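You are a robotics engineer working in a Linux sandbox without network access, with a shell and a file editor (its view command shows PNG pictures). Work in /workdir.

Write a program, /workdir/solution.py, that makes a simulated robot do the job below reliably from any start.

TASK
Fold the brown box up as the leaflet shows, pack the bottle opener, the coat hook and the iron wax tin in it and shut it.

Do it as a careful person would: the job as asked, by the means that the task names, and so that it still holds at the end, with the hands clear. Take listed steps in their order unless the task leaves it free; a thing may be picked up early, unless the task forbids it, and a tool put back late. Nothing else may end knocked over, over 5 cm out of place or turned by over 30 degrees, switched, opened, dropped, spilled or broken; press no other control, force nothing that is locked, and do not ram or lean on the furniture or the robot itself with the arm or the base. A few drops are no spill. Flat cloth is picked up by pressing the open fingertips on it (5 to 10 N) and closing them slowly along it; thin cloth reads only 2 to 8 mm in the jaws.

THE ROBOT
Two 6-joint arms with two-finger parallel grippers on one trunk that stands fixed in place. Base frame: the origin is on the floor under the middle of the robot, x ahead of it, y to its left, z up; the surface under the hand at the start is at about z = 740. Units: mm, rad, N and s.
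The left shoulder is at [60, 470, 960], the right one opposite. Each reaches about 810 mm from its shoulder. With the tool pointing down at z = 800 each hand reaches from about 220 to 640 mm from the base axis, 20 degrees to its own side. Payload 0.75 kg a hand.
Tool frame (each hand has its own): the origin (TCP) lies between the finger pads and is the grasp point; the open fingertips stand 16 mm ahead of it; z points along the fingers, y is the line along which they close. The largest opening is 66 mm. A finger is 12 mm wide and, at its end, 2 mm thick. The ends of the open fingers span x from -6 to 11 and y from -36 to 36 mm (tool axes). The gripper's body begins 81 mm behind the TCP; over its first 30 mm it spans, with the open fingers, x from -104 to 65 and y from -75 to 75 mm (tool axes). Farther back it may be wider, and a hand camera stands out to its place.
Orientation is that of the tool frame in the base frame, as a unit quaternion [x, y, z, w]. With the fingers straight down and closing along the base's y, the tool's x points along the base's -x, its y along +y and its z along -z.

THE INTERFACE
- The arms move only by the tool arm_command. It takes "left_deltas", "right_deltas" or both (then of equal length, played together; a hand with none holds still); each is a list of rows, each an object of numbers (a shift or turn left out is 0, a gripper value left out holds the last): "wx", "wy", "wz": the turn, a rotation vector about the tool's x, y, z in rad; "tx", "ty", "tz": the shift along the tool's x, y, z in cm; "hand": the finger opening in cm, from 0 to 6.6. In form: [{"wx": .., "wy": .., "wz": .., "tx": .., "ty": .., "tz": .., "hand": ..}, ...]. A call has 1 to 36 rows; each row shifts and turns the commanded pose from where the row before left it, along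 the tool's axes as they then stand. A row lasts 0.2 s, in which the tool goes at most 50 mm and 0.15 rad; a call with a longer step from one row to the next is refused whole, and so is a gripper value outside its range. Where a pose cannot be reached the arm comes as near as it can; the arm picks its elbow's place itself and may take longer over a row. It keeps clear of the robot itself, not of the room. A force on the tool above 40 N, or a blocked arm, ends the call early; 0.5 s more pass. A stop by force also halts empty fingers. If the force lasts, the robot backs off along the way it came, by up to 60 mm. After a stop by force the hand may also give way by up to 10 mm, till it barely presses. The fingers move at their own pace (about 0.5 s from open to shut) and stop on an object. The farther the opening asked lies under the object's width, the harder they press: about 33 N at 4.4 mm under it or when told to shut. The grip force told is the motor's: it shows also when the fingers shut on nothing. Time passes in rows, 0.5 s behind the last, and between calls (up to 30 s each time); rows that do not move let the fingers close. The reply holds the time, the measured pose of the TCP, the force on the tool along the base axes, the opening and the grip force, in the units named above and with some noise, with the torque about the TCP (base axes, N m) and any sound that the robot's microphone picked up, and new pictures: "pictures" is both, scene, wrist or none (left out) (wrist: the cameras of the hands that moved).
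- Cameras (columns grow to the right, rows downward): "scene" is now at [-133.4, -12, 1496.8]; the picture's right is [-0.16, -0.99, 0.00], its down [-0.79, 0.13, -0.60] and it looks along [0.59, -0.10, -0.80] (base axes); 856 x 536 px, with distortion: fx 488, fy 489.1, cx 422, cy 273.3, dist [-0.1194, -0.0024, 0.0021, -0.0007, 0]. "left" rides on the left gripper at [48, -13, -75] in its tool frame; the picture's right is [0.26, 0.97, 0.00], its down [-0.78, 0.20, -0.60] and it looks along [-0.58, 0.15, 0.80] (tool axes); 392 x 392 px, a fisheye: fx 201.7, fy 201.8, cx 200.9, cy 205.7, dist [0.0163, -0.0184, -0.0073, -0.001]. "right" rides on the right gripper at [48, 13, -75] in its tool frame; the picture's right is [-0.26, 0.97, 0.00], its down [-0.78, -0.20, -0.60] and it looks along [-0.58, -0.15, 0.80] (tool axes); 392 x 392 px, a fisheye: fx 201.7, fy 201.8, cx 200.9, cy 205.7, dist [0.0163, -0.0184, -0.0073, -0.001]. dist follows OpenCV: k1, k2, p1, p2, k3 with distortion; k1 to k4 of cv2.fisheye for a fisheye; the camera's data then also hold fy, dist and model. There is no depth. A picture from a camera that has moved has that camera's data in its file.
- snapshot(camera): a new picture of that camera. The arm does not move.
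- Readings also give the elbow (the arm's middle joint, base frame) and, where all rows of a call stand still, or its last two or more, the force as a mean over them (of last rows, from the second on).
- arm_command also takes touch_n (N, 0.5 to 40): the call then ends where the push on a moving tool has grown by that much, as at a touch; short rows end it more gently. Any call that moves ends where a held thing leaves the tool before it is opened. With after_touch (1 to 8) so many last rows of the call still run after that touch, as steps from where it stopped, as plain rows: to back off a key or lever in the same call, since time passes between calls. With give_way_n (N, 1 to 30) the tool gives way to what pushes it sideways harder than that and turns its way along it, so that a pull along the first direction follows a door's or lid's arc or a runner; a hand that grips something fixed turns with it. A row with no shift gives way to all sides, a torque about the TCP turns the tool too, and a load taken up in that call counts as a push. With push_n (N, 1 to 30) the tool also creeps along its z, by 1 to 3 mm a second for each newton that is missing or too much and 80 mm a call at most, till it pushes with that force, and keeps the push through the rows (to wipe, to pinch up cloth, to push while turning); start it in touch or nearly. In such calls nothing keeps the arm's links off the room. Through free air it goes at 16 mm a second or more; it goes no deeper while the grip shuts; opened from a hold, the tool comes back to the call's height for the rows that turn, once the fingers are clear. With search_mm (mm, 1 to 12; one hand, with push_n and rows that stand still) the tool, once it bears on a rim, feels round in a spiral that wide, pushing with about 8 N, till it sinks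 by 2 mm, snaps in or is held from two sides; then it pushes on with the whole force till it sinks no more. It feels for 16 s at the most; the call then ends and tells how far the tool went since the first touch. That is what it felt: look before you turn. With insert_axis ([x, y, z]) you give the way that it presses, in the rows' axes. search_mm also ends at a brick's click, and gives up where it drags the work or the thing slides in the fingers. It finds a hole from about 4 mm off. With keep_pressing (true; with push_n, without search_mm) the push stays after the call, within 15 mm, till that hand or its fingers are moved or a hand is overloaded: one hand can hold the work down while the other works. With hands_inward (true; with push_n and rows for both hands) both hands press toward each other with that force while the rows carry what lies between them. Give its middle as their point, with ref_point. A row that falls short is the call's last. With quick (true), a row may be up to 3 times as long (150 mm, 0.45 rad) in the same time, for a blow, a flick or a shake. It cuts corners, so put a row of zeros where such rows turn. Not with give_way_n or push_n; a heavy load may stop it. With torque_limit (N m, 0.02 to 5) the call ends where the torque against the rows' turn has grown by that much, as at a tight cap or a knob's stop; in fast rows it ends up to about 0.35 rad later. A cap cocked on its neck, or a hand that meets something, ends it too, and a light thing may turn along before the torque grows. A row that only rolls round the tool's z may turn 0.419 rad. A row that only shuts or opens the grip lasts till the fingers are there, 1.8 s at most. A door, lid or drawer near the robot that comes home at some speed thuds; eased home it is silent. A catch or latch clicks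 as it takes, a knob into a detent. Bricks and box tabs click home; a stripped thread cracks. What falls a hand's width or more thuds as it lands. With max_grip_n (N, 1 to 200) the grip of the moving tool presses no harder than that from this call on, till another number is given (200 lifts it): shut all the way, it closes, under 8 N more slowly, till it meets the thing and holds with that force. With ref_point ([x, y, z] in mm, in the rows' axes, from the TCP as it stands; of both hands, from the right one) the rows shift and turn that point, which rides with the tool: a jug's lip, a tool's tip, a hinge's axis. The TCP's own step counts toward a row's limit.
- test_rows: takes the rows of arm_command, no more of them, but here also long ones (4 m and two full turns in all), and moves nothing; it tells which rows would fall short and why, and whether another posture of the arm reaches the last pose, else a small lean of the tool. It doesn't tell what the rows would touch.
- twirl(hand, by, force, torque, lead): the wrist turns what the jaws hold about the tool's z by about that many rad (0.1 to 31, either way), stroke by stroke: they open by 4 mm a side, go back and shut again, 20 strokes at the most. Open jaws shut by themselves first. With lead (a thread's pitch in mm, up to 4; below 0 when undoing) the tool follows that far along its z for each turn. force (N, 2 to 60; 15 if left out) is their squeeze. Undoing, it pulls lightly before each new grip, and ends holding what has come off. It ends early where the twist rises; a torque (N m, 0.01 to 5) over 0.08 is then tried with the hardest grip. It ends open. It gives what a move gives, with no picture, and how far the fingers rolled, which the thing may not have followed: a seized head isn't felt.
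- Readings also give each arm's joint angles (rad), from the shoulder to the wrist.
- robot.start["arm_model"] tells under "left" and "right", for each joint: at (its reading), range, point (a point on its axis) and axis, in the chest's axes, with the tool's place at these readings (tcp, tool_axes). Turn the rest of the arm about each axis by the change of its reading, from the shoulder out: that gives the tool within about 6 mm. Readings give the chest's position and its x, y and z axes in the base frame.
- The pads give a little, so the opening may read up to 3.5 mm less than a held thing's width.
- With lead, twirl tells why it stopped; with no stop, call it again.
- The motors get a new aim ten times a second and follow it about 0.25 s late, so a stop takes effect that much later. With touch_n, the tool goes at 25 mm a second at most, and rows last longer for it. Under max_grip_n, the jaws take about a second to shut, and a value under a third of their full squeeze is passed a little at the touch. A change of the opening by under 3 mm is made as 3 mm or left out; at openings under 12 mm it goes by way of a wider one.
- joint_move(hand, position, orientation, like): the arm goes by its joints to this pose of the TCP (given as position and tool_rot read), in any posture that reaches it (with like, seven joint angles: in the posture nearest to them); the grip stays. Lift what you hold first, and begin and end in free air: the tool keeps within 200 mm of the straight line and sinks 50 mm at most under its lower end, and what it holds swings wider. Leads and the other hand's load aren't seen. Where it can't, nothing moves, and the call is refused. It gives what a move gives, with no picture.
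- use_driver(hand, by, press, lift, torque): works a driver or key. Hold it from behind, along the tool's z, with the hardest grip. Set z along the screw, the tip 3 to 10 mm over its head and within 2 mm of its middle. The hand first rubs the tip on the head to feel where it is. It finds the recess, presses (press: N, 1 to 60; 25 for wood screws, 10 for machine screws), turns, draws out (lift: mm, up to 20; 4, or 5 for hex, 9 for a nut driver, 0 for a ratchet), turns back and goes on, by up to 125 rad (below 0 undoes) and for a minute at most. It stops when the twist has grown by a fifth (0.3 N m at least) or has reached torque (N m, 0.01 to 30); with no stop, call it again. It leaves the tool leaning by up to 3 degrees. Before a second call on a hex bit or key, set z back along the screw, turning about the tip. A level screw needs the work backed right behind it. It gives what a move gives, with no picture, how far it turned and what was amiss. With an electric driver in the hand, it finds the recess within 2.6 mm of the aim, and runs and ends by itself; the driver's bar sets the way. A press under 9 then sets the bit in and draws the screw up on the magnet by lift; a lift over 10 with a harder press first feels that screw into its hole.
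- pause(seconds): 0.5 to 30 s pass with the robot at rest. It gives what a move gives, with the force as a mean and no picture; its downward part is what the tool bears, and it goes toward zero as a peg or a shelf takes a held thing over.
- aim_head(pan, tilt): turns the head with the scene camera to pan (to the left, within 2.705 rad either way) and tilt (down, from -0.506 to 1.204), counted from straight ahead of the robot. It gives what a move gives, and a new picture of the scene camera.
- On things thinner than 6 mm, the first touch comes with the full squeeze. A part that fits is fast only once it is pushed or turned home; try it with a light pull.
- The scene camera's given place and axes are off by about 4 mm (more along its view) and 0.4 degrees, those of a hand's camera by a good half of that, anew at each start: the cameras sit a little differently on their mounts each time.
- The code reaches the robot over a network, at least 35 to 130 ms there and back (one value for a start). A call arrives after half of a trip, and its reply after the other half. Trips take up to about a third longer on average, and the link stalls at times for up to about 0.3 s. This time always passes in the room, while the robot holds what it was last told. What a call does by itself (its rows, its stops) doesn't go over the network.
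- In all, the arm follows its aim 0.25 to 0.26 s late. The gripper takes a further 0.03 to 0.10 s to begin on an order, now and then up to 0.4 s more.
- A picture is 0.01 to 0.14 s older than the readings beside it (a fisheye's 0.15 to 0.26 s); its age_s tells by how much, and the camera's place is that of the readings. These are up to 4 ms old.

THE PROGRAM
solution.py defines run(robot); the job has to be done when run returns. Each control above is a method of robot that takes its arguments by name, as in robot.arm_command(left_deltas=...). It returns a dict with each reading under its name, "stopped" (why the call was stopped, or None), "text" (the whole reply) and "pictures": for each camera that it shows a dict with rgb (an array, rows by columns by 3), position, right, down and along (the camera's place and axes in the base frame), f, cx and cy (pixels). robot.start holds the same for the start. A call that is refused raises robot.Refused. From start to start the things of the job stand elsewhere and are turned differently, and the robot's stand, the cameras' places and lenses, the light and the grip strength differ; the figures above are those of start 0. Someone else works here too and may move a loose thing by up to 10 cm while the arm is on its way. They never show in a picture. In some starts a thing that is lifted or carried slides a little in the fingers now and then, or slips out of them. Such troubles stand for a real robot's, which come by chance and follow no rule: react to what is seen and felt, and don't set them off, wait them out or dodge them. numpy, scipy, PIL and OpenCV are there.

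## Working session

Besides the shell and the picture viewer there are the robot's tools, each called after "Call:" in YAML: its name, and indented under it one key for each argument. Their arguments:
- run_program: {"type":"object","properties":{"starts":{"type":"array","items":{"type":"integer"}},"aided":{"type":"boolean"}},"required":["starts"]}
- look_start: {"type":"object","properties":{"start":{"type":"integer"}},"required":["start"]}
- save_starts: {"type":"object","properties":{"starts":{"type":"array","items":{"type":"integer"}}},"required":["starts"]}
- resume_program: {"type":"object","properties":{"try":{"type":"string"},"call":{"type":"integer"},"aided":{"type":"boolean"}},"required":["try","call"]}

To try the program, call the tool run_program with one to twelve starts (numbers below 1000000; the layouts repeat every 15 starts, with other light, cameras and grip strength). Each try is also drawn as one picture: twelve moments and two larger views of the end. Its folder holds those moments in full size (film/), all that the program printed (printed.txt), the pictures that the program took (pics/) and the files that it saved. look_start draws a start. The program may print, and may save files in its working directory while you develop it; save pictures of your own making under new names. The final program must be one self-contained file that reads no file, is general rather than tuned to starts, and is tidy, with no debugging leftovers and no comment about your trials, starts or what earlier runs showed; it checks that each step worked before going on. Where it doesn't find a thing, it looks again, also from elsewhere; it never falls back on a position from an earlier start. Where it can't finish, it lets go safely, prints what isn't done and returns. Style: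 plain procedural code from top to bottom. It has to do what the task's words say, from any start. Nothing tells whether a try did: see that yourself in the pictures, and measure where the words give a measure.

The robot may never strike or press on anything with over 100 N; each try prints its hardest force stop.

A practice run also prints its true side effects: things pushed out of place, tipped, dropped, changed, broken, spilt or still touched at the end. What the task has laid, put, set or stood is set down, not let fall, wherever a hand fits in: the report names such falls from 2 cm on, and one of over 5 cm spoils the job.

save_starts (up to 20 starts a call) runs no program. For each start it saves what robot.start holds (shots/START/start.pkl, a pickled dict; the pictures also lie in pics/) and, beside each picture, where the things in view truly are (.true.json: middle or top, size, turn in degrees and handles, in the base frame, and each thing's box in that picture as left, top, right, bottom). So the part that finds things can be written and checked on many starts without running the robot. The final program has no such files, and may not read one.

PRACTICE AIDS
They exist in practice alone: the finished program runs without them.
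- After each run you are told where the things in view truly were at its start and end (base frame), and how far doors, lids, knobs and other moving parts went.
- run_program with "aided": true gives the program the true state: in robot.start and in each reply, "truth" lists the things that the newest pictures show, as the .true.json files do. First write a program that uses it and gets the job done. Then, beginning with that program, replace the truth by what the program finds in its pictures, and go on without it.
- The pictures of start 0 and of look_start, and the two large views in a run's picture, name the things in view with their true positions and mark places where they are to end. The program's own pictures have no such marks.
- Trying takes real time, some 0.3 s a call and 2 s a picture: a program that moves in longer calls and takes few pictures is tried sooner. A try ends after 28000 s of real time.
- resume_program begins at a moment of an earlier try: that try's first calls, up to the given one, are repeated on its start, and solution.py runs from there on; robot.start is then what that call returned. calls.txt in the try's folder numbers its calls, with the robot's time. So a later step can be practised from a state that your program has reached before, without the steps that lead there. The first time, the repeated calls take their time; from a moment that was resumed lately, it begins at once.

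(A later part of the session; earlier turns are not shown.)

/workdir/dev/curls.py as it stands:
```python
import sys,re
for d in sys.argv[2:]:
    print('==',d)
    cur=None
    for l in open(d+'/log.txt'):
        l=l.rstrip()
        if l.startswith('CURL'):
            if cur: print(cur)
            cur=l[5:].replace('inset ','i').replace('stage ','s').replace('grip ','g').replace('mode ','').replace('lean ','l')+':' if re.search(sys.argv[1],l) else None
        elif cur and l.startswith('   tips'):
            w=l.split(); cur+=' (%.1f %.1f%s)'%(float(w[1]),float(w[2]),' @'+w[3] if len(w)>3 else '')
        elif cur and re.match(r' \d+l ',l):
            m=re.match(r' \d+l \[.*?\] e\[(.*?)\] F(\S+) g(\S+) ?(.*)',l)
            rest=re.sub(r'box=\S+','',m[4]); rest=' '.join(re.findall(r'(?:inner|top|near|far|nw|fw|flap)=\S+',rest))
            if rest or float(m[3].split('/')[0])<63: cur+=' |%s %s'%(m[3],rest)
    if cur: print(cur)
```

Call:
run_program:
  starts: [0,4,3,9,8,12]
  aided: true

```text
start 0: the program ran to its end; ended at 606 s after 352 calls; force stops 0; side effects: none; picture: runs/063_start0/film.png
truly, at the start (base frame, mm): brown box middle [433.0, 10.0, 741.0], turned -1.0 degrees; bottle opener middle [263.0, -197.0, 748.0], turned 95.0 degrees; brown box inside top [433.0, 11.0, 743.0], turned -1.0 degrees; coat hook middle [492.0, -203.0, 749.0], turned 150.0 degrees; iron wax tin middle [345.0, -226.0, 749.0], turned 75.0 degrees; brown box left side middle [317.0, 11.0, 741.0], turned to 0.0 degrees (shut 90.0, open 0.0); brown box left front ear middle [316.0, -92.0, 741.0], turned to -0.0 degrees (shut 90.0, open 0.0); brown box left back ear middle [318.0, 111.0, 741.0], turned to 0.0 degrees (shut 90.0, open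 0.0); brown box front wall middle [432.0, -92.0, 741.0], turned to -0.0 degrees (shut 90.0, open 0.0); brown box back wall middle [434.0, 111.0, 741.0], turned to -0.0 degrees (shut 90.0, open 0.0); brown box wall top middle [431.0, -120.0, 741.0], turned to -0.0 degrees (shut 90.0, open 0.0); brown box inner wall middle [431.0, -147.0, 741.0], turned to -0.0 degrees (shut 90.0, open 0.0); brown box right side middle [549.0, 8.0, 741.0], turned to 0.0 degrees (shut 90.0, open 0.0); brown box left lid wing middle [329.0, 211.0, 741.0], turned to 0.0 degrees (shut 90.0, open 0.0); brown box right front ear middle [548.0, -94.0, 741.0], turned to -0.0 degrees (shut 90.0, open 0.0); brown box lid middle [435.0, 207.0, 741.0], turned to 0.0 degrees (shut 90.0, open 0.0)
truly, at the end (base frame, mm): brown box middle [360.0, 196.0, 742.0], turned -2.0 degrees; bottle opener middle [263.0, -197.0, 748.0], turned 95.0 degrees; brown box inside top [361.0, 198.0, 743.0], turned -2.0 degrees; coat hook middle [492.0, -203.0, 749.0], turned 150.0 degrees; iron wax tin middle [345.0, -226.0, 749.0], turned 75.0 degrees; brown box inner wall middle [355.0, 44.0, 757.0], turned to -0.1 degrees (shut 90.0, open 0.0); brown box wall top middle [356.0, 68.0, 743.0], turned to 30.8 degrees (shut 90.0, open 0.0); brown box front wall middle [357.0, 95.0, 742.0], turned to -0.3 degrees (shut 90.0, open 0.0); brown box right front ear middle [473.0, 90.0, 742.0], turned to 0.2 degrees (shut 90.0, open 0.0); brown box left front ear middle [243.0, 98.0, 752.0], turned to 0.0 degrees (shut 90.0, open 0.0); brown box right side middle [477.0, 192.0, 742.0], turned to 0.1 degrees (shut 90.0, open 0.0); brown box left side middle [247.0, 200.0, 752.0], turned to 25.5 degrees (shut 90.0, open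 0.0); brown box back wall middle [364.0, 297.0, 741.0], turned to 0.1 degrees (shut 90.0, open 0.0); brown box right back ear middle [480.0, 293.0, 742.0], turned to 0.5 degrees (shut 90.0, open 0.0); brown box left back ear middle [251.0, 301.0, 752.0], turned to 0.1 degrees (shut 90.0, open 0.0); brown box lid middle [368.0, 393.0, 741.0], turned to 0.0 degrees (shut 90.0, open 0.0)
truly, parts that move: brown box left side turns from 90 (shut) to 0 (open) degrees: 0 at the start, 0 to 53.2 on the way, 25.5 at the end; brown box left front ear turns from 90 (shut) to 0 (open) degrees: -0 at the start, -0 to -0 on the way, 0 at the end; brown box left back ear turns from 90 (shut) to 0 (open) degrees: 0 at the start, 0 to 0.1 on the way, 0.1 at the end; brown box front wall turns from 90 (shut) to 0 (open) degrees: -0 at the start, -0.3 to 0.7 on the way, -0.3 at the end; brown box back wall turns from 90 (shut) to 0 (open) degrees: -0 at the start, -0.1 to 0.2 on the way, 0.1 at the end; brown box wall top turns from 90 (shut) to 0 (open) degrees: -0 at the start, -0.2 to 58.7 on the way, 30.8 at the end; brown box inner wall turns from 90 (shut) to 0 (open) degrees: -0 at the start, -0.8 to 14.4 on the way, -0.1 at the end; brown box right side turns from 90 (shut) to 0 (open) degrees: 0 at the start, 0 to 0.2 on the way, 0.1 at the end

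start 4: the program ran to its end; ended at 576 s after 340 calls; force stops 0; side effects: none; picture: runs/063_start4/film.png
truly, at the start (base frame, mm): brown box middle [441.0, 74.0, 741.0], turned 15.0 degrees; bottle opener middle [479.0, -175.0, 748.0], turned 7.0 degrees; brown box inside top [441.0, 76.0, 743.0], turned 15.0 degrees; coat hook middle [613.0, -243.0, 749.0], turned 113.0 degrees; iron wax tin middle [413.0, -295.0, 749.0], turned 102.0 degrees; brown box left side middle [329.0, 44.0, 741.0], turned to 0.0 degrees (shut 90.0, open 0.0); brown box left back ear middle [303.0, 142.0, 741.0], turned to 0.0 degrees (shut 90.0, open 0.0); brown box left front ear middle [356.0, -55.0, 741.0], turned to -0.0 degrees (shut 90.0, open 0.0); brown box back wall middle [415.0, 172.0, 741.0], turned to -0.0 degrees (shut 90.0, open 0.0); brown box front wall middle [467.0, -24.0, 741.0], turned to -0.0 degrees (shut 90.0, open 0.0); brown box wall top middle [475.0, -51.0, 741.0], turned to -0.0 degrees (shut 90.0, open 0.0); brown box inner wall middle [482.0, -77.0, 741.0], turned to -0.0 degrees (shut 90.0, open 0.0); brown box left lid wing middle [288.0, 241.0, 741.0], turned to 0.0 degrees (shut 90.0, open 0.0); brown box right side middle [554.0, 104.0, 741.0], turned to 0.0 degrees (shut 90.0, open 0.0); brown box lid middle [391.0, 265.0, 741.0], turned to 0.0 degrees (shut 90.0, open 0.0); brown box right back ear middle [528.0, 201.0, 741.0], turned to 0.0 degrees (shut 90.0, open 0.0)
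truly, at the end (base frame, mm): brown box middle [356.0, 187.0, 742.0], turned -1.0 degrees; bottle opener middle [479.0, -175.0, 748.0], turned 7.0 degrees; brown box inside top [356.0, 189.0, 743.0], turned -1.0 degrees; coat hook middle [613.0, -243.0, 749.0], turned 113.0 degrees; iron wax tin middle [413.0, -295.0, 749.0], turned 102.0 degrees; brown box inner wall middle [355.0, 54.0, 772.0], turned to 1.5 degrees (shut 90.0, open 0.0); brown box wall top middle [355.0, 60.0, 745.0], turned to 75.6 degrees (shut 90.0, open 0.0); brown box front wall middle [355.0, 86.0, 742.0], turned to -0.0 degrees (shut 90.0, open 0.0); brown box right front ear middle [471.0, 83.0, 742.0], turned to 0.0 degrees (shut 90.0, open 0.0); brown box left front ear middle [239.0, 86.0, 743.0], turned to -0.0 degrees (shut 90.0, open 0.0); brown box right side middle [472.0, 186.0, 742.0], turned to 0.3 degrees (shut 90.0, open 0.0); brown box left side middle [240.0, 188.0, 743.0], turned to 2.8 degrees (shut 90.0, open 0.0); brown box back wall middle [357.0, 288.0, 741.0], turned to 0.0 degrees (shut 90.0, open 0.0); brown box right back ear middle [473.0, 286.0, 742.0], turned to 0.2 degrees (shut 90.0, open 0.0); brown box left back ear middle [241.0, 289.0, 743.0], turned to 0.2 degrees (shut 90.0, open 0.0); brown box lid middle [358.0, 384.0, 741.0], turned to -0.0 degrees (shut 90.0, open 0.0)
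truly, parts that move: brown box left side turns from 90 (shut) to 0 (open) degrees: 0 at the start, 0 to 15 on the way, 2.8 at the end; brown box left back ear turns from 90 (shut) to 0 (open) degrees: 0 at the start, 0 to 0.2 on the way, 0.2 at the end; brown box left front ear turns from 90 (shut) to 0 (open) degrees: -0 at the start, -0 to -0 on the way, -0 at the end; brown box back wall turns from 90 (shut) to 0 (open) degrees: -0 at the start, -0.2 to 0.1 on the way, 0 at the end; brown box front wall turns from 90 (shut) to 0 (open) degrees: -0 at the start, -0.2 to 0.1 on the way, -0 at the end; brown box wall top turns from 90 (shut) to 0 (open) degrees: -0 at the start, -0.2 to 135.2 on the way, 75.6 at the end; brown box inner wall turns from 90 (shut) to 0 (open) degrees: -0 at the start, -0.6 to 14.3 on the way, 1.5 at the end; brown box left lid wing turns from 90 (shut) to 0 (open) degrees: 0 at the start, 0 to 15.9 on the way, 3 at the end

start 3: the program ran to its end; ended at 535 s after 316 calls; force stops 0; side effects: none; picture: runs/063_start3/film.png
truly, at the start (base frame, mm): brown box middle [419.0, 82.0, 741.0], turned -3.0 degrees; bottle opener middle [387.0, -159.0, 748.0], turned -87.0 degrees; brown box inside top [419.0, 84.0, 743.0], turned -3.0 degrees; coat hook middle [484.0, -299.0, 749.0], turned -64.0 degrees; iron wax tin middle [283.0, -265.0, 749.0], turned 41.0 degrees; brown box left side middle [303.0, 87.0, 741.0], turned to 0.0 degrees (shut 90.0, open 0.0); brown box left back ear middle [308.0, 188.0, 741.0], turned to 0.0 degrees (shut 90.0, open 0.0); brown box back wall middle [424.0, 183.0, 741.0], turned to -0.0 degrees (shut 90.0, open 0.0); brown box left front ear middle [299.0, -15.0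, 741.0], turned to -0.0 degrees (shut 90.0, open 0.0); brown box front wall middle [415.0, -19.0, 741.0], turned to -0.0 degrees (shut 90.0, open 0.0); brown box wall top middle [414.0, -47.0, 741.0], turned to -0.0 degrees (shut 90.0, open 0.0); brown box left lid wing middle [323.0, 287.0, 741.0], turned to 0.0 degrees (shut 90.0, open 0.0); brown box inner wall middle [413.0, -74.0, 741.0], turned to -0.0 degrees (shut 90.0, open 0.0); brown box lid middle [428.0, 279.0, 741.0], turned to 0.0 degrees (shut 90.0, open 0.0); brown box right side middle [535.0, 77.0, 741.0], turned to 0.0 degrees (shut 90.0, open 0.0); brown box right back ear middle [540.0, 178.0, 741.0], turned to 0.0 degrees (shut 90.0, open 0.0)
truly, at the end (base frame, mm): brown box middle [375.0, 193.0, 742.0], turned -5.0 degrees; bottle opener middle [386.0, -168.0, 748.0], turned -75.0 degrees; brown box inside top [376.0, 194.0, 743.0], turned -5.0 degrees; coat hook middle [484.0, -299.0, 749.0], turned -64.0 degrees; iron wax tin middle [283.0, -265.0, 749.0], turned 41.0 degrees; brown box inner wall middle [364.0, 67.0, 772.0], turned to 1.5 degrees (shut 90.0, open 0.0); brown box front wall middle [366.0, 92.0, 741.0], turned to -0.0 degrees (shut 90.0, open 0.0); brown box wall top middle [364.0, 68.0, 745.0], turned to 86.7 degrees (shut 90.0, open 0.0); brown box right front ear middle [480.0, 80.0, 750.0], turned to 0.1 degrees (shut 90.0, open 0.0); brown box left front ear middle [253.0, 101.0, 752.0], turned to 0.0 degrees (shut 90.0, open 0.0); brown box right side middle [490.0, 182.0, 750.0], turned to 20.1 degrees (shut 90.0, open 0.0); brown box left side middle [262.0, 203.0, 752.0], turned to 26.4 degrees (shut 90.0, open 0.0); brown box back wall middle [385.0, 294.0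, 741.0], turned to -0.0 degrees (shut 90.0, open 0.0); brown box right back ear middle [499.0, 283.0, 750.0], turned to 0.1 degrees (shut 90.0, open 0.0); brown box left back ear middle [272.0, 303.0, 752.0], turned to 0.1 degrees (shut 90.0, open 0.0); brown box lid middle [393.0, 389.0, 741.0], turned to 0.0 degrees (shut 90.0, open 0.0)
truly, parts that move: brown box left side turns from 90 (shut) to 0 (open) degrees: 0 at the start, 0 to 55.6 on the way, 26.4 at the end; brown box left back ear turns from 90 (shut) to 0 (open) degrees: 0 at the start, 0 to 0.1 on the way, 0.1 at the end; brown box back wall turns from 90 (shut) to 0 (open) degrees: -0 at the start, -0.2 to 0.2 on the way, -0 at the end; brown box left front ear turns from 90 (shut) to 0 (open) degrees: -0 at the start, -0 to 0.1 on the way, 0 at the end; brown box front wall turns from 90 (shut) to 0 (open) degrees: -0 at the start, -0.2 to 0.3 on the way, -0 at the end; brown box wall top turns from 90 (shut) to 0 (open) degrees: -0 at the start, -0.2 to 146 on the way, 86.7 at the end; brown box left lid wing turns from 90 (shut) to 0 (open) degrees: 0 at the start, 0 to 60.5 on the way, 29.7 at the end; brown box inner wall turns from 90 (shut) to 0 (open) degrees: -0 at the start, -1.2 to 14.4 on the way, 1.5 at the end

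start 9: the program ran to its end; ended at 563 s after 344 calls; force stops 0; side effects: none; picture: runs/063_start9/film.png
truly, at the start (base frame, mm): brown box middle [410.0, 57.0, 741.0], turned 7.0 degrees; bottle opener middle [505.0, -202.0, 748.0], turned -104.0 degrees; brown box inside top [410.0, 59.0, 743.0], turned 7.0 degrees; coat hook middle [374.0, -240.0, 749.0], turned 39.0 degrees; iron wax tin middle [659.0, -203.0, 749.0], turned 107.0 degrees; brown box left back ear middle [283.0, 143.0, 741.0], turned to 0.0 degrees (shut 90.0, open 0.0); brown box back wall middle [398.0, 157.0, 741.0], turned to -0.0 degrees (shut 90.0, open 0.0); brown box left side middle [295.0, 43.0, 741.0], turned to 0.0 degrees (shut 90.0, open 0.0); brown box left lid wing middle [281.0, 243.0, 741.0], turned to 0.0 degrees (shut 90.0, open 0.0); brown box inner wall middle [429.0, -99.0, 741.0], turned to -0.0 degrees (shut 90.0, open 0.0); brown box lid middle [386.0, 253.0, 741.0], turned to 0.0 degrees (shut 90.0, open 0.0); brown box wall top middle [426.0, -71.0, 741.0], turned to -0.0 degrees (shut 90.0, open 0.0); brown box left front ear middle [308.0, -59.0, 741.0], turned to -0.0 degrees (shut 90.0, open 0.0); brown box front wall middle [423.0, -44.0, 741.0], turned to -0.0 degrees (shut 90.0, open 0.0); brown box right back ear middle [513.0, 171.0, 741.0], turned to 0.0 degrees (shut 90.0, open 0.0); brown box right side middle [526.0, 71.0, 741.0], turned to 0.0 degrees (shut 90.0, open 0.0)
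truly, at the end (base frame, mm): brown box middle [380.0, 208.0, 742.0], turned -9.0 degrees; bottle opener middle [505.0, -202.0, 748.0], turned -104.0 degrees; brown box inside top [381.0, 209.0, 743.0], turned -9.0 degrees; coat hook middle [374.0, -240.0, 749.0], turned 39.0 degrees; iron wax tin middle [659.0, -203.0, 749.0], turned 107.0 degrees; brown box inner wall middle [356.0, 56.0, 754.0], turned to 3.7 degrees (shut 90.0, open 0.0); brown box wall top middle [360.0, 80.0, 743.0], turned to 22.0 degrees (shut 90.0, open 0.0); brown box front wall middle [364.0, 108.0, 742.0], turned to -0.5 degrees (shut 90.0, open 0.0); brown box right front ear middle [479.0, 88.0, 742.0], turned to 0.2 degrees (shut 90.0, open 0.0); brown box left front ear middle [249.0, 125.0, 742.0], turned to 0.2 degrees (shut 90.0, open 0.0); brown box right side middle [495.0, 189.0, 742.0], turned to 0.1 degrees (shut 90.0, open 0.0); brown box left side middle [266.0, 226.0, 742.0], turned to 0.6 degrees (shut 90.0, open 0.0); brown box back wall middle [396.0, 307.0, 741.0], turned to 0.1 degrees (shut 90.0, open 0.0); brown box right back ear middle [511.0, 288.0, 742.0], turned to 0.2 degrees (shut 90.0, open 0.0); brown box left back ear middle [282.0, 325.0, 742.0], turned to 0.2 degrees (shut 90.0, open 0.0); brown box lid middle [412.0, 402.0, 741.0], turned to 0.0 degrees (shut 90.0, open 0.0)
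truly, parts that move: brown box left back ear turns from 90 (shut) to 0 (open) degrees: 0 at the start, 0 to 0.3 on the way, 0.2 at the end; brown box back wall turns from 90 (shut) to 0 (open) degrees: -0 at the start, -0.1 to 0.1 on the way, 0.1 at the end; brown box left side turns from 90 (shut) to 0 (open) degrees: 0 at the start, 0 to 14.9 on the way, 0.6 at the end; brown box left lid wing turns from 90 (shut) to 0 (open) degrees: 0 at the start, 0 to 0.4 on the way, 0.4 at the end; brown box inner wall turns from 90 (shut) to 0 (open) degrees: -0 at the start, -1.4 to 17.3 on the way, 3.7 at the end; brown box lid turns from 90 (shut) to 0 (open) degrees: 0 at the start, -0.1 to 0.1 on the way, 0 at the end; brown box wall top turns from 90 (shut) to 0 (open) degrees: -0 at the start, -0.3 to 45.7 on the way, 22 at the end; brown box left front ear turns from 90 (shut) to 0 (open) degrees: -0 at the start, -0 to 0.3 on the way, 0.2 at the end

start 8: the program ran to its end; ended at 583 s after 351 calls; force stops 0; side effects: none; picture: runs/063_start8/film.png
truly, at the start (base frame, mm): brown box middle [441.0, 164.0, 741.0], turned 0.0 degrees; bottle opener middle [375.0, -138.0, 748.0], turned 12.0 degrees; brown box inside top [441.0, 166.0, 743.0], turned 0.0 degrees; coat hook middle [643.0, -240.0, 749.0], turned 4.0 degrees; iron wax tin middle [375.0, -242.0, 749.0], turned -61.0 degrees; brown box left side middle [325.0, 164.0, 741.0], turned to 0.0 degrees (shut 90.0, open 0.0); brown box left front ear middle [326.0, 61.0, 741.0], turned to -0.0 degrees (shut 90.0, open 0.0); brown box front wall middle [442.0, 63.0, 741.0], turned to -0.0 degrees (shut 90.0, open 0.0); brown box wall top middle [442.0, 35.0, 741.0], turned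 to -0.0 degrees (shut 90.0, open 0.0); brown box left back ear middle [325.0, 264.0, 741.0], turned to 0.0 degrees (shut 90.0, open 0.0); brown box inner wall middle [442.0, 8.0, 741.0], turned to -0.0 degrees (shut 90.0, open 0.0); brown box back wall middle [441.0, 266.0, 741.0], turned to -0.0 degrees (shut 90.0, open 0.0); brown box right side middle [557.0, 165.0, 741.0], turned to 0.0 degrees (shut 90.0, open 0.0); brown box right front ear middle [558.0, 63.0, 741.0], turned to -0.0 degrees (shut 90.0, open 0.0); brown box left lid wing middle [334.0, 364.0, 741.0], turned to 0.0 degrees (shut 90.0, open 0.0); brown box lid middle [440.0, 362.0, 741.0], turned to 0.0 degrees (shut 90.0, open 0.0)
truly, at the end (base frame, mm): brown box middle [361.0, 189.0, 742.0], turned 1.0 degrees; bottle opener middle [375.0, -138.0, 748.0], turned 12.0 degrees; brown box inside top [361.0, 191.0, 743.0], turned 1.0 degrees; coat hook middle [643.0, -240.0, 749.0], turned 4.0 degrees; iron wax tin middle [375.0, -242.0, 749.0], turned -61.0 degrees; brown box inner wall middle [362.0, 54.0, 771.0], turned to 1.5 degrees (shut 90.0, open 0.0); brown box wall top middle [362.0, 62.0, 745.0], turned to 70.0 degrees (shut 90.0, open 0.0); brown box front wall middle [362.0, 88.0, 742.0], turned to -0.0 degrees (shut 90.0, open 0.0); brown box right front ear middle [475.0, 88.0, 752.0], turned to -0.0 degrees (shut 90.0, open 0.0); brown box left front ear middle [248.0, 86.0, 752.0], turned to -0.0 degrees (shut 90.0, open 0.0); brown box right side middle [475.0, 190.0, 752.0], turned to 25.0 degrees (shut 90.0, open 0.0); brown box left side middle [247.0, 188.0, 752.0], turned to 26.2 degrees (shut 90.0, open 0.0); brown box back wall middle [360.0, 290.0, 742.0], turned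 to 0.0 degrees (shut 90.0, open 0.0); brown box right back ear middle [474.0, 291.0, 752.0], turned to 0.1 degrees (shut 90.0, open 0.0); brown box left back ear middle [246.0, 289.0, 752.0], turned to 0.0 degrees (shut 90.0, open 0.0); brown box lid middle [359.0, 386.0, 741.0], turned to 0.0 degrees (shut 90.0, open 0.0)
truly, parts that move: brown box left side turns from 90 (shut) to 0 (open) degrees: 0 at the start, 0 to 55.2 on the way, 26.2 at the end; brown box left front ear turns from 90 (shut) to 0 (open) degrees: -0 at the start, -0 to -0 on the way, -0 at the end; brown box front wall turns from 90 (shut) to 0 (open) degrees: -0 at the start, -0.2 to 0.3 on the way, -0 at the end; brown box wall top turns from 90 (shut) to 0 (open) degrees: -0 at the start, -0.2 to 126.1 on the way, 70 at the end; brown box left back ear turns from 90 (shut) to 0 (open) degrees: 0 at the start, 0 to 0.1 on the way, 0 at the end; brown box inner wall turns from 90 (shut) to 0 (open) degrees: -0 at the start, -1 to 14 on the way, 1.5 at the end; brown box back wall turns from 90 (shut) to 0 (open) degrees: -0 at the start, -0.1 to 0.2 on the way, 0 at the end; brown box right side turns from 90 (shut) to 0 (open) degrees: 0 at the start, 0 to 52.8 on the way, 25 at the end

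start 12: the program ran to its end; ended at 535 s after 311 calls; force stops 0; side effects: none; picture: runs/063_start12/film.png
truly, at the start (base frame, mm): brown box middle [431.0, 54.0, 741.0], turned 4.0 degrees; bottle opener middle [628.0, -167.0, 748.0], turned 15.0 degrees; brown box inside top [431.0, 56.0, 743.0], turned 4.0 degrees; coat hook middle [582.0, -328.0, 749.0], turned -23.0 degrees; iron wax tin middle [488.0, -208.0, 749.0], turned 119.0 degrees; brown box inner wall middle [443.0, -102.0, 741.0], turned to -0.0 degrees (shut 90.0, open 0.0); brown box wall top middle [441.0, -75.0, 741.0], turned to -0.0 degrees (shut 90.0, open 0.0); brown box front wall middle [439.0, -47.0, 741.0], turned to -0.0 degrees (shut 90.0, open 0.0); brown box left front ear middle [323.0, -57.0, 741.0], turned to -0.0 degrees (shut 90.0, open 0.0); brown box left side middle [315.0, 45.0, 741.0], turned to 0.0 degrees (shut 90.0, open 0.0); brown box left back ear middle [307.0, 146.0, 741.0], turned to 0.0 degrees (shut 90.0, open 0.0); brown box right front ear middle [554.0, -39.0, 741.0], turned to -0.0 degrees (shut 90.0, open 0.0); brown box left lid wing middle [310.0, 246.0, 741.0], turned to 0.0 degrees (shut 90.0, open 0.0); brown box back wall middle [423.0, 155.0, 741.0], turned to -0.0 degrees (shut 90.0, open 0.0); brown box lid middle [416.0, 251.0, 741.0], turned to 0.0 degrees (shut 90.0, open 0.0); brown box right side middle [547.0, 63.0, 741.0], turned to 0.0 degrees (shut 90.0, open 0.0)
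truly, at the end (base frame, mm): brown box middle [363.0, 186.0, 742.0], turned 1.0 degrees; bottle opener middle [628.0, -167.0, 748.0], turned 15.0 degrees; brown box inside top [363.0, 188.0, 743.0], turned 1.0 degrees; coat hook middle [582.0, -328.0, 749.0], turned -23.0 degrees; iron wax tin middle [488.0, -208.0, 749.0], turned 119.0 degrees; brown box inner wall middle [365.0, 58.0, 772.0], turned to 1.5 degrees (shut 90.0, open 0.0); brown box front wall middle [364.0, 85.0, 742.0], turned to -0.0 degrees (shut 90.0, open 0.0); brown box wall top middle [365.0, 60.0, 745.0], turned to 83.8 degrees (shut 90.0, open 0.0); brown box right front ear middle [480.0, 85.0, 746.0], turned to 0.0 degrees (shut 90.0, open 0.0); brown box left front ear middle [251.0, 82.0, 753.0], turned to -0.0 degrees (shut 90.0, open 0.0); brown box right side middle [478.0, 188.0, 746.0], turned to 11.0 degrees (shut 90.0, open 0.0); brown box left side middle [249.0, 184.0, 753.0], turned to 26.9 degrees (shut 90.0, open 0.0); brown box back wall middle [361.0, 287.0, 741.0], turned to 0.0 degrees (shut 90.0, open 0.0); brown box right back ear middle [477.0, 288.0, 746.0], turned to 0.0 degrees (shut 90.0, open 0.0); brown box left back ear middle [248.0, 285.0, 753.0], turned to 0.0 degrees (shut 90.0, open 0.0); brown box lid middle [360.0, 383.0, 741.0], turned to 0.0 degrees (shut 90.0, open 0.0)
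truly, parts that move: brown box inner wall turns from 90 (shut) to 0 (open) degrees: -0 at the start, -1.4 to 14.3 on the way, 1.5 at the end; brown box wall top turns from 90 (shut) to 0 (open) degrees: -0 at the start, -0.2 to 141.6 on the way, 83.8 at the end; brown box front wall turns from 90 (shut) to 0 (open) degrees: -0 at the start, -0.2 to 0.3 on the way, -0 at the end; brown box left front ear turns from 90 (shut) to 0 (open) degrees: -0 at the start, -0 to -0 on the way, -0 at the end; brown box left side turns from 90 (shut) to 0 (open) degrees: 0 at the start, 0 to 56.8 on the way, 26.9 at the end; brown box left back ear turns from 90 (shut) to 0 (open) degrees: 0 at the start, 0 to 0.1 on the way, 0 at the end; brown box right front ear turns from 90 (shut) to 0 (open) degrees: -0 at the start, -0 to -0 on the way, 0 at the end; brown box left lid wing turns from 90 (shut) to 0 (open) degrees: 0 at the start, 0 to 41.8 on the way, 15.9 at the end
```

```bash
cd /workdir; python3 dev/curls.py top runs/063_start{0,4,3,9,8,12} | sed 's/ ([^)]*)//g; s/inner=/i/g; s/top=/t/g; s/ l0//'; python3 dev/curls.py 'wing|flap|near|far' runs/063_start{0,4,3,9,8,12} | sed -E 's/ (near|far|nw|fw|flap)=/ =/g; s/ i13 s0//; s/ l0//; s/\([^)]*\) \(/(/g; s/\([^)]*\) \(/(/g' | cut -c1-150
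```

```text
== runs/063_start0
top i10 s1 g4 20: |61.6/4 t0.9 |35.3/0  |27.4/0 
top i10 s0 g5 26: |60.5/6 i6.6 t6.9 |41.7/0 i-0.1 t0.6 |26.6/0 
top i10 s0 g5 26: |41.7/0  |28.6/0 
top i10 s0 g5 26: |43.4/0 i1.1 t1.7 |28.3/0 
top i10 s0 g5 26: |42.6/0  |26.0/0 
top i10 s0 g5 26: |61.9/7  |60.2/5 i8.0 t8.7 |59.4/4 i13.5 t14.6 |58.2/4 i14.4 t25.1 |56.0/6 t39.5
top i11 s1 g4 20: |58.8/5  |51.8/5 i10.3 t37.2 |48.4/5 i12.6 t58.5
== runs/063_start4
top i10 s0 g5 26: |66.1/0 t1.0 |49.7/0 i1.2 t1.8 |26.2/0 
top i10 s0 g5 26: |61.2/6  |60.5/3 i8.1 t9.0 |59.5/5 i13.9 t14.7 |58.8/3 t25.1 |54.9/4 t39.0
top i11 s1 g4 20: |58.4/4  |55.3/2 i10.9 t38.7 |50.0/4 i12.1 t63.3
top i18 s2 g4 20: |61.9/3  |36.4/0 i10.3 t75.5 |34.3/0 t99.4 |25.2/0 t109.2 |16.4/0 t117.0 |12.2/1 i3.9 t121.5 |8.0/2 i1.7 t131.1
== runs/063_start3
top i10 s0 g5 28: |61.9/5 i7.3 t8.0 |61.2/3 i12.9 t14.1 |60.1/3 i14.4 t24.6 |57.6/3 t39.8
top i11 s1 g4 20: |60.1/3  |56.2/2 i10.8 t39.4 |46.8/4 i14.0 t57.6
top i16 s2 g4 20: |44.6/4 i7.7 t53.1 |40.3/6 i11.2 t75.3 |40.3/6 
top i22 s2 g4 20: |51.1/4 i2.3 t48.1 |40.3/0 i7.9 t81.3 |38.9/0 t101.6 |29.2/0 i10.4 t110.7 |20.2/0 t119.3 |11.2/2 i6.9 t142.9 |9.4/10 i1.6 t146.0
== runs/063_start9
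top i10 s0 g6 26: |47.5/0 i1.2 t1.8 |26.6/0 
top i10 s0 g6 26: |61.9/5  |59.7/6 i7.1 t7.7 |56.6/6 i11.9 t12.2 |33.4/0 i-0.2 t0.8
top i10 s0 g6 26: |37.6/0 i0.7 |27.7/0 
top i10 s0 g6 26: |61.2/6 i6.9 t7.5 |60.4/4 i12.1 t13.2 |30.0/0 i-0.3 t0.7
top i10 s0 g6 26: |61.9/6 i6.9 t8.0 |59.3/7 i12.4 t13.3 |58.1/4 i14.5 t21.8 |27.7/0 i-1.4 t5.0
top i10 s0 g6 26: |60.4/6 i3.8 t11.7 |57.8/7 i8.9 t17.5 |57.0/4 i13.3 t24.2 |50.2/6 i14.2 t32.6
top i10 s1 g4 20: |53.6/5 i9.4 t29.0 |50.5/5 i17.0 t45.7
== runs/063_start8
top i10 s0 g4 22: |65.9/1 t0.9 |62.6/4  |41.0/2 i0.9 t1.6 |28.9/0 
top i10 s0 g4 22: |59.7/4 i6.8 t7.4 |40.5/0 i-0.4 t0.5 |28.6/0 
top i10 s0 g4 22: |61.3/4  |45.1/0 i0.6 |27.5/0 
top i10 s0 g4 22: |42.4/0 t1.4 |26.2/0 
top i10 s0 g4 22: |59.9/4  |59.1/3 i7.8 t8.7 |58.3/3 i13.0 t14.1 |57.5/5 i14.0 t23.5 |55.6/4 t37.6
top i11 s1 g4 20: |55.9/5 i9.6 t34.3 |52.7/5 i12.5 t59.5
top i15 s2 g4 20: |61.0/4  |50.8/3 i8.0 t56.2 |31.6/0 i10.7 t99.6 |19.4/0 i9.6 t113.9 |9.2/3 i6.4 t126.1
== runs/063_start12
top i10 s0 g6 22: |63.6/7 t0.8 |62.8/4 i7.5 t8.3 |61.6/4 i13.4 t14.5 |60.5/4 i14.3 t24.6 |33.9/0 i-1.4 t7.7
top i10 s1 g4 20: |62.8/2  |58.9/1 i11.1 t26.5 |55.8/2 i13.3 t51.5
top i14 s1 g4 20: |62.0/5  |50.7/3 i8.6 t49.1 |43.7/4 i11.5 t68.7
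top i20 s2 g4 20: |57.7/3  |38.6/0 i8.7 t77.7 |36.7/0 t100.4 |27.3/0 i10.5 t109.3 |17.9/0 i8.4 t119.0 |9.0/4 i5.0 t141.0
== runs/063_start0
far wing g6 26: (1.8 -0.9 @-2.5) |56.3/0  |54.3/7  |51.5/0  |29.4/0 
near wing g6 26: (2.3 -0.4 @-2.5) |56.3/0  |54.3/4  |53.5/5 =15.8 |52.4/4 =28.3 |50.4/7 =40.9 |47.3/3 =58.6
flap g6 26: (1.5 -1.0 @-2.5) |56.0/0  |52.4/7  |51.8/5 =14.5 |31.9/0 =0.2
near g6 26: (2.7 0.2 @-2.5) |59.4/7  |58.8/5 =14.5 |57.7/5 =25.5 |56.3/4 =36.8 |54.0/6 =53.2
far g6 26: (2.3 -0.2 @-2.8) |41.2/1  |31.4/0 
== runs/063_start4
far wing g8 26: (2.5 -0.4 @-2.5) |54.2/0  |52.1/8  |51.4/7 =15.3 |33.6/0 =5.3
near wing g8 26: (2.5 -0.2 @-2.5) |56.0/2  |53.9/9  |53.2/6 =15.9 |33.9/0 =2.7
flap g8 26: (2.3 -0.3 @-2.5) |55.6/0  |53.5/8  |50.8/0 =2.0 |30.1/0 =0.2
near g8 26: (2.9 0.3 @-2.5) |61.6/8  |60.9/5 =15.0 |32.9/0 =2.3
far g8 26: (2.7 0.2 @-2.5) |41.6/0  |31.8/0 
== runs/063_start3
far wing g11 28: (2.4 -0.3 @-2.8) |54.4/0  |54.0/9  |53.3/10 =15.6 |40.3/0 =5.5 |32.4/0 
near wing g11 28: (2.4 -0.3 @-2.5) |55.1/1  |54.7/10  |54.0/9 =16.3 |52.9/9 =29.0 |51.1/9 =42.0 |47.5/9 =60.4
flap g11 28: (2.4 -0.2 @-2.5) |55.1/2  |54.7/10  |47.9/0  |32.4/0 
near g11 28: (2.5 -0.2 @-2.7) |61.9/10  |61.2/9 =15.2 |60.1/10 =26.6 |58.7/9 =38.7 |55.8/9 =55.6
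far g11 28: (2.4 -0.1 @-3.0) |61.9/9  |60.8/9 =15.2 |59.8/10 =26.9 |53.6/7 =36.9 |46.1/10 =45.1
== runs/063_start9
far wing g6 26: (1.3 -1.3 @-2.5) |56.2/0  |53.2/7  |36.5/0 
near wing g6 26: (2.1 -0.6 @-2.7) |54.7/2  |54.3/7  |38.8/0 
flap g6 26: (1.2 -1.6 @-3.0) |55.1/0  |54.0/6  |37.2/0 
near g6 26: (2.7 0.2 @-2.5) |62.3/7  |61.6/4 =14.9 |42.6/0 =0.4 |29.6/0 
far g6 26: (1.9 -0.7 @-2.8) |61.6/6  |60.8/4 =13.9 |33.1/0 =0.1
== runs/063_start8
far wing g8 22: (2.5 -0.2 @-2.5) |54.0/0  |53.2/6  |52.4/6 =15.3 |51.3/6 =28.1 |32.1/0 =8.8
near wing g8 22: (2.9 0.2 @-2.5) |56.2/0  |53.2/6  |52.4/7 =16.0 |51.3/7 =28.3 |49.7/7 =40.9 |46.7/6 =58.8
flap g8 22: (2.3 -0.4 @-2.5) |54.5/2  |54.5/6  |53.7/6 =16.2 |30.0/0 =4.1
near g8 22: (3.2 0.5 @-2.5) |61.6/6  |60.8/7 =15.4 |59.7/7 =26.9 |58.3/7 =38.9 |55.4/7 =55.2
far g8 22: (3.1 0.5 @-2.5) |61.3/7 =14.8 |60.2/7 =27.6 |57.5/6 =39.5 |52.1/7 =52.8
== runs/063_start12
far wing g11 22: (2.0 -0.7 @-2.3) |55.0/3  |55.0/9 =0.8 |54.2/9 =15.6 |38.6/0 =5.9
near wing g11 22: (2.3 -0.4 @-2.5) |55.4/4  |55.4/9  |54.2/9 =16.1 |53.0/9 =28.9 |51.1/9 =41.8 |30.8/0 =15.9
flap g11 22: (1.7 -1.1 @-2.2) |53.8/0  |53.4/9  |52.6/9 =15.2 |32.0/0 =0.7
near g11 22: (2.6 -0.2 @-2.5) |62.8/9 =15.5 |61.6/9 =27.2 |59.7/10 =39.6 |56.6/9 =56.4
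far g11 22: (2.3 -0.2 @-2.3) |60.5/9  |59.7/9 =14.3 |56.9/6 =26.1 |34.3/0 =11.0
```

```bash
cd /workdir; grep -A7 "CURL far inset" runs/063_start{0,4,8}/log.txt | cut -d- -f2- | cut -c1-120; grep -A6 "CURL top" runs/063_start0/log.txt | sed -n 9,32p | cut -c1-120
```

```text
runs/063_start0/log.txt:CURL far inset 13 stage 0 grip 6 mode 26 lean 0
 220l [111 10 2] e[0 -1 -0] F31 g66.1/0 box=364,201,0/-1/0
   tips 2.257205190142031 -0.11852150541244555 -2.5
 221l [111 10 1] e[0 -2 -0] F28 g66.1/0 
   tips 2.3430794277787754 -0.22003221887780455 -2.8
 222l [111 10 1] e[-0 -2 -0] F30 g64.1/4 
 223l [110 10 9] e[-10 -1 -3] F19 g41.2/1 box=365,201,0/-1/0
 224l [98 10 10] e[-3 -0 -2] F11 g31.4/0 
-
runs/063_start4/log.txt:CURL far inset 13 stage 0 grip 8 mode 26 lean 0
 246l [111 10 2] e[0 -0 -0] F31 g65.5/0 box=363,199,0/0/0
   tips 2.705063402947985 0.19665508945752208 -2.5
 247l [111 10 2] e[-0 -0 -0] F29 g64.0/6 box=364,199,0/0/0
 248l [110 10 9] e[-10 0 -3] F19 g41.6/0 
 249l [98 10 10] e[-3 1 -1] F13 g31.8/0 box=365,199,0/0/0
#255 seen 311 0.008 0.97 [369.1 198.4  -0.3] far:0.1 box=362,198,0/-1/0
#258 seen 310 0.008 0.97 [369.1 198.5  -0.3] 
-
runs/063_start8/log.txt:CURL far inset 13 stage 0 grip 8 mode 22 lean 0
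 221l [111 10 2] e[0 -1 0] F26 g65.9/0 box=365,204,0/0/0
   tips 3.08628268572852 0.4767521785755662 -2.5
 222l [111 10 2] e[-0 -1 0] F30 g64.0/7 
 223l [110 10 9] e[-2 -1 -0] F12 g61.3/7 box=364,203,0/1/0 far=14.8
 224l [107 10 13] e[-3 0 0] F14 g60.2/7 box=362,201,0/2/0 far=27.6
 225l [105 10 18] e[-3 -0 0] F12 g57.5/6 far=39.5
 226l [99 10 23] e[0 -1 -0] F18 g52.1/7 far=52.8
   tips 2.855211771128552 0.619556946320472 -2.5
 269l [5 -149 1] e[1 -1 0] F28 g66.1/0 
   tips 2.9729763110179874 0.47363037721879664 -2.9
 270l [5 -149 1] e[1 -1 0] F28 g66.1/1 
   tips 2.973550543588658 0.4739333134067465 -3.0
--
CURL top inset 10 stage 0 grip 5 mode 26 lean 0
 285l [5 -149 2] e[2 -1 -0] F30 g66.1/0 
   tips 2.5913155252646902 0.3303811426286529 -2.5
 286l [5 -149 1] e[2 -1 0] F28 g66.1/0 
   tips 2.7024970872421363 0.17695204216443017 -2.9
 287l [5 -149 1] e[2 -1 0] F29 g64.4/5 box=362,175,0/-1/0
 288l [5 -147 9] e[1 9 -3] F18 g41.7/0 box=362,175,1/-1/0
--
CURL top inset 10 stage 0 grip 5 mode 26 lean 0
 299l [5 -149 2] e[1 0 -0] F32 g66.1/0 
   tips 2.657207455649882 0.26836202538515863 -2.5
 300l [5 -149 1] e[1 0 0] F30 g66.1/0 box=362,178,0/-1/0
   tips 2.768618536831923 0.11382006093583641 -2.7
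 301l [5 -149 1] e[1 -1 -0] F32 g64.7/5 box=362,177,0/-1/0
 302l [5 -147 9] e[1 9 -2] F18 g43.4/0 inner=1.1 top=1.7
--
CURL top inset 10 stage 0 grip 5 mode 26 lean 0
 313l [5 -149 2] e[2 -1 0] F30 g65.8/1 
```

```bash
cd /workdir; ls; wc -l src/*.py dev/*.py; cat dev/mk.sh
```

```text
__pycache__
dev
pics
runs
shots
solution.py
src
start0
    75 src/a_head.py
   252 src/b_arm.py
    93 src/c_box.py
   184 src/d_see.py
   115 src/e_prep.py
   178 src/f_fold.py
    94 src/g_shut.py
   222 src/h_pack.py
    33 src/i_run.py
    48 dev/base.py
    13 dev/bear.py
    37 dev/cam.py
    16 dev/curls.py
   108 dev/dry.py
    28 dev/e1.py
    38 dev/e2.py
    52 dev/fit0.py
    20 dev/fit1.py
    33 dev/fit2.py
    36 dev/fit3.py
     8 dev/fit4.py
    25 dev/fit5.py
    48 dev/fit6.py
    21 dev/geo.py
    21 dev/grip_view.py
    79 dev/harness.py
    16 dev/kept.py
    35 dev/kin.py
   126 dev/lib.py
    19 dev/mont.py
    25 dev/off.py
    10 dev/plot.py
    16 dev/sysid.py
    26 dev/sysid2.py
    19 dev/t.py
    17 dev/tones.py
    62 dev/x.py
    30 dev/x_sysid.py
  2278 total
cd /workdir && cat src/[a-y]_*.py dev/harness.py ${1:-dev/x.py} > solution.py && python3 -m py_compile solution.py
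```

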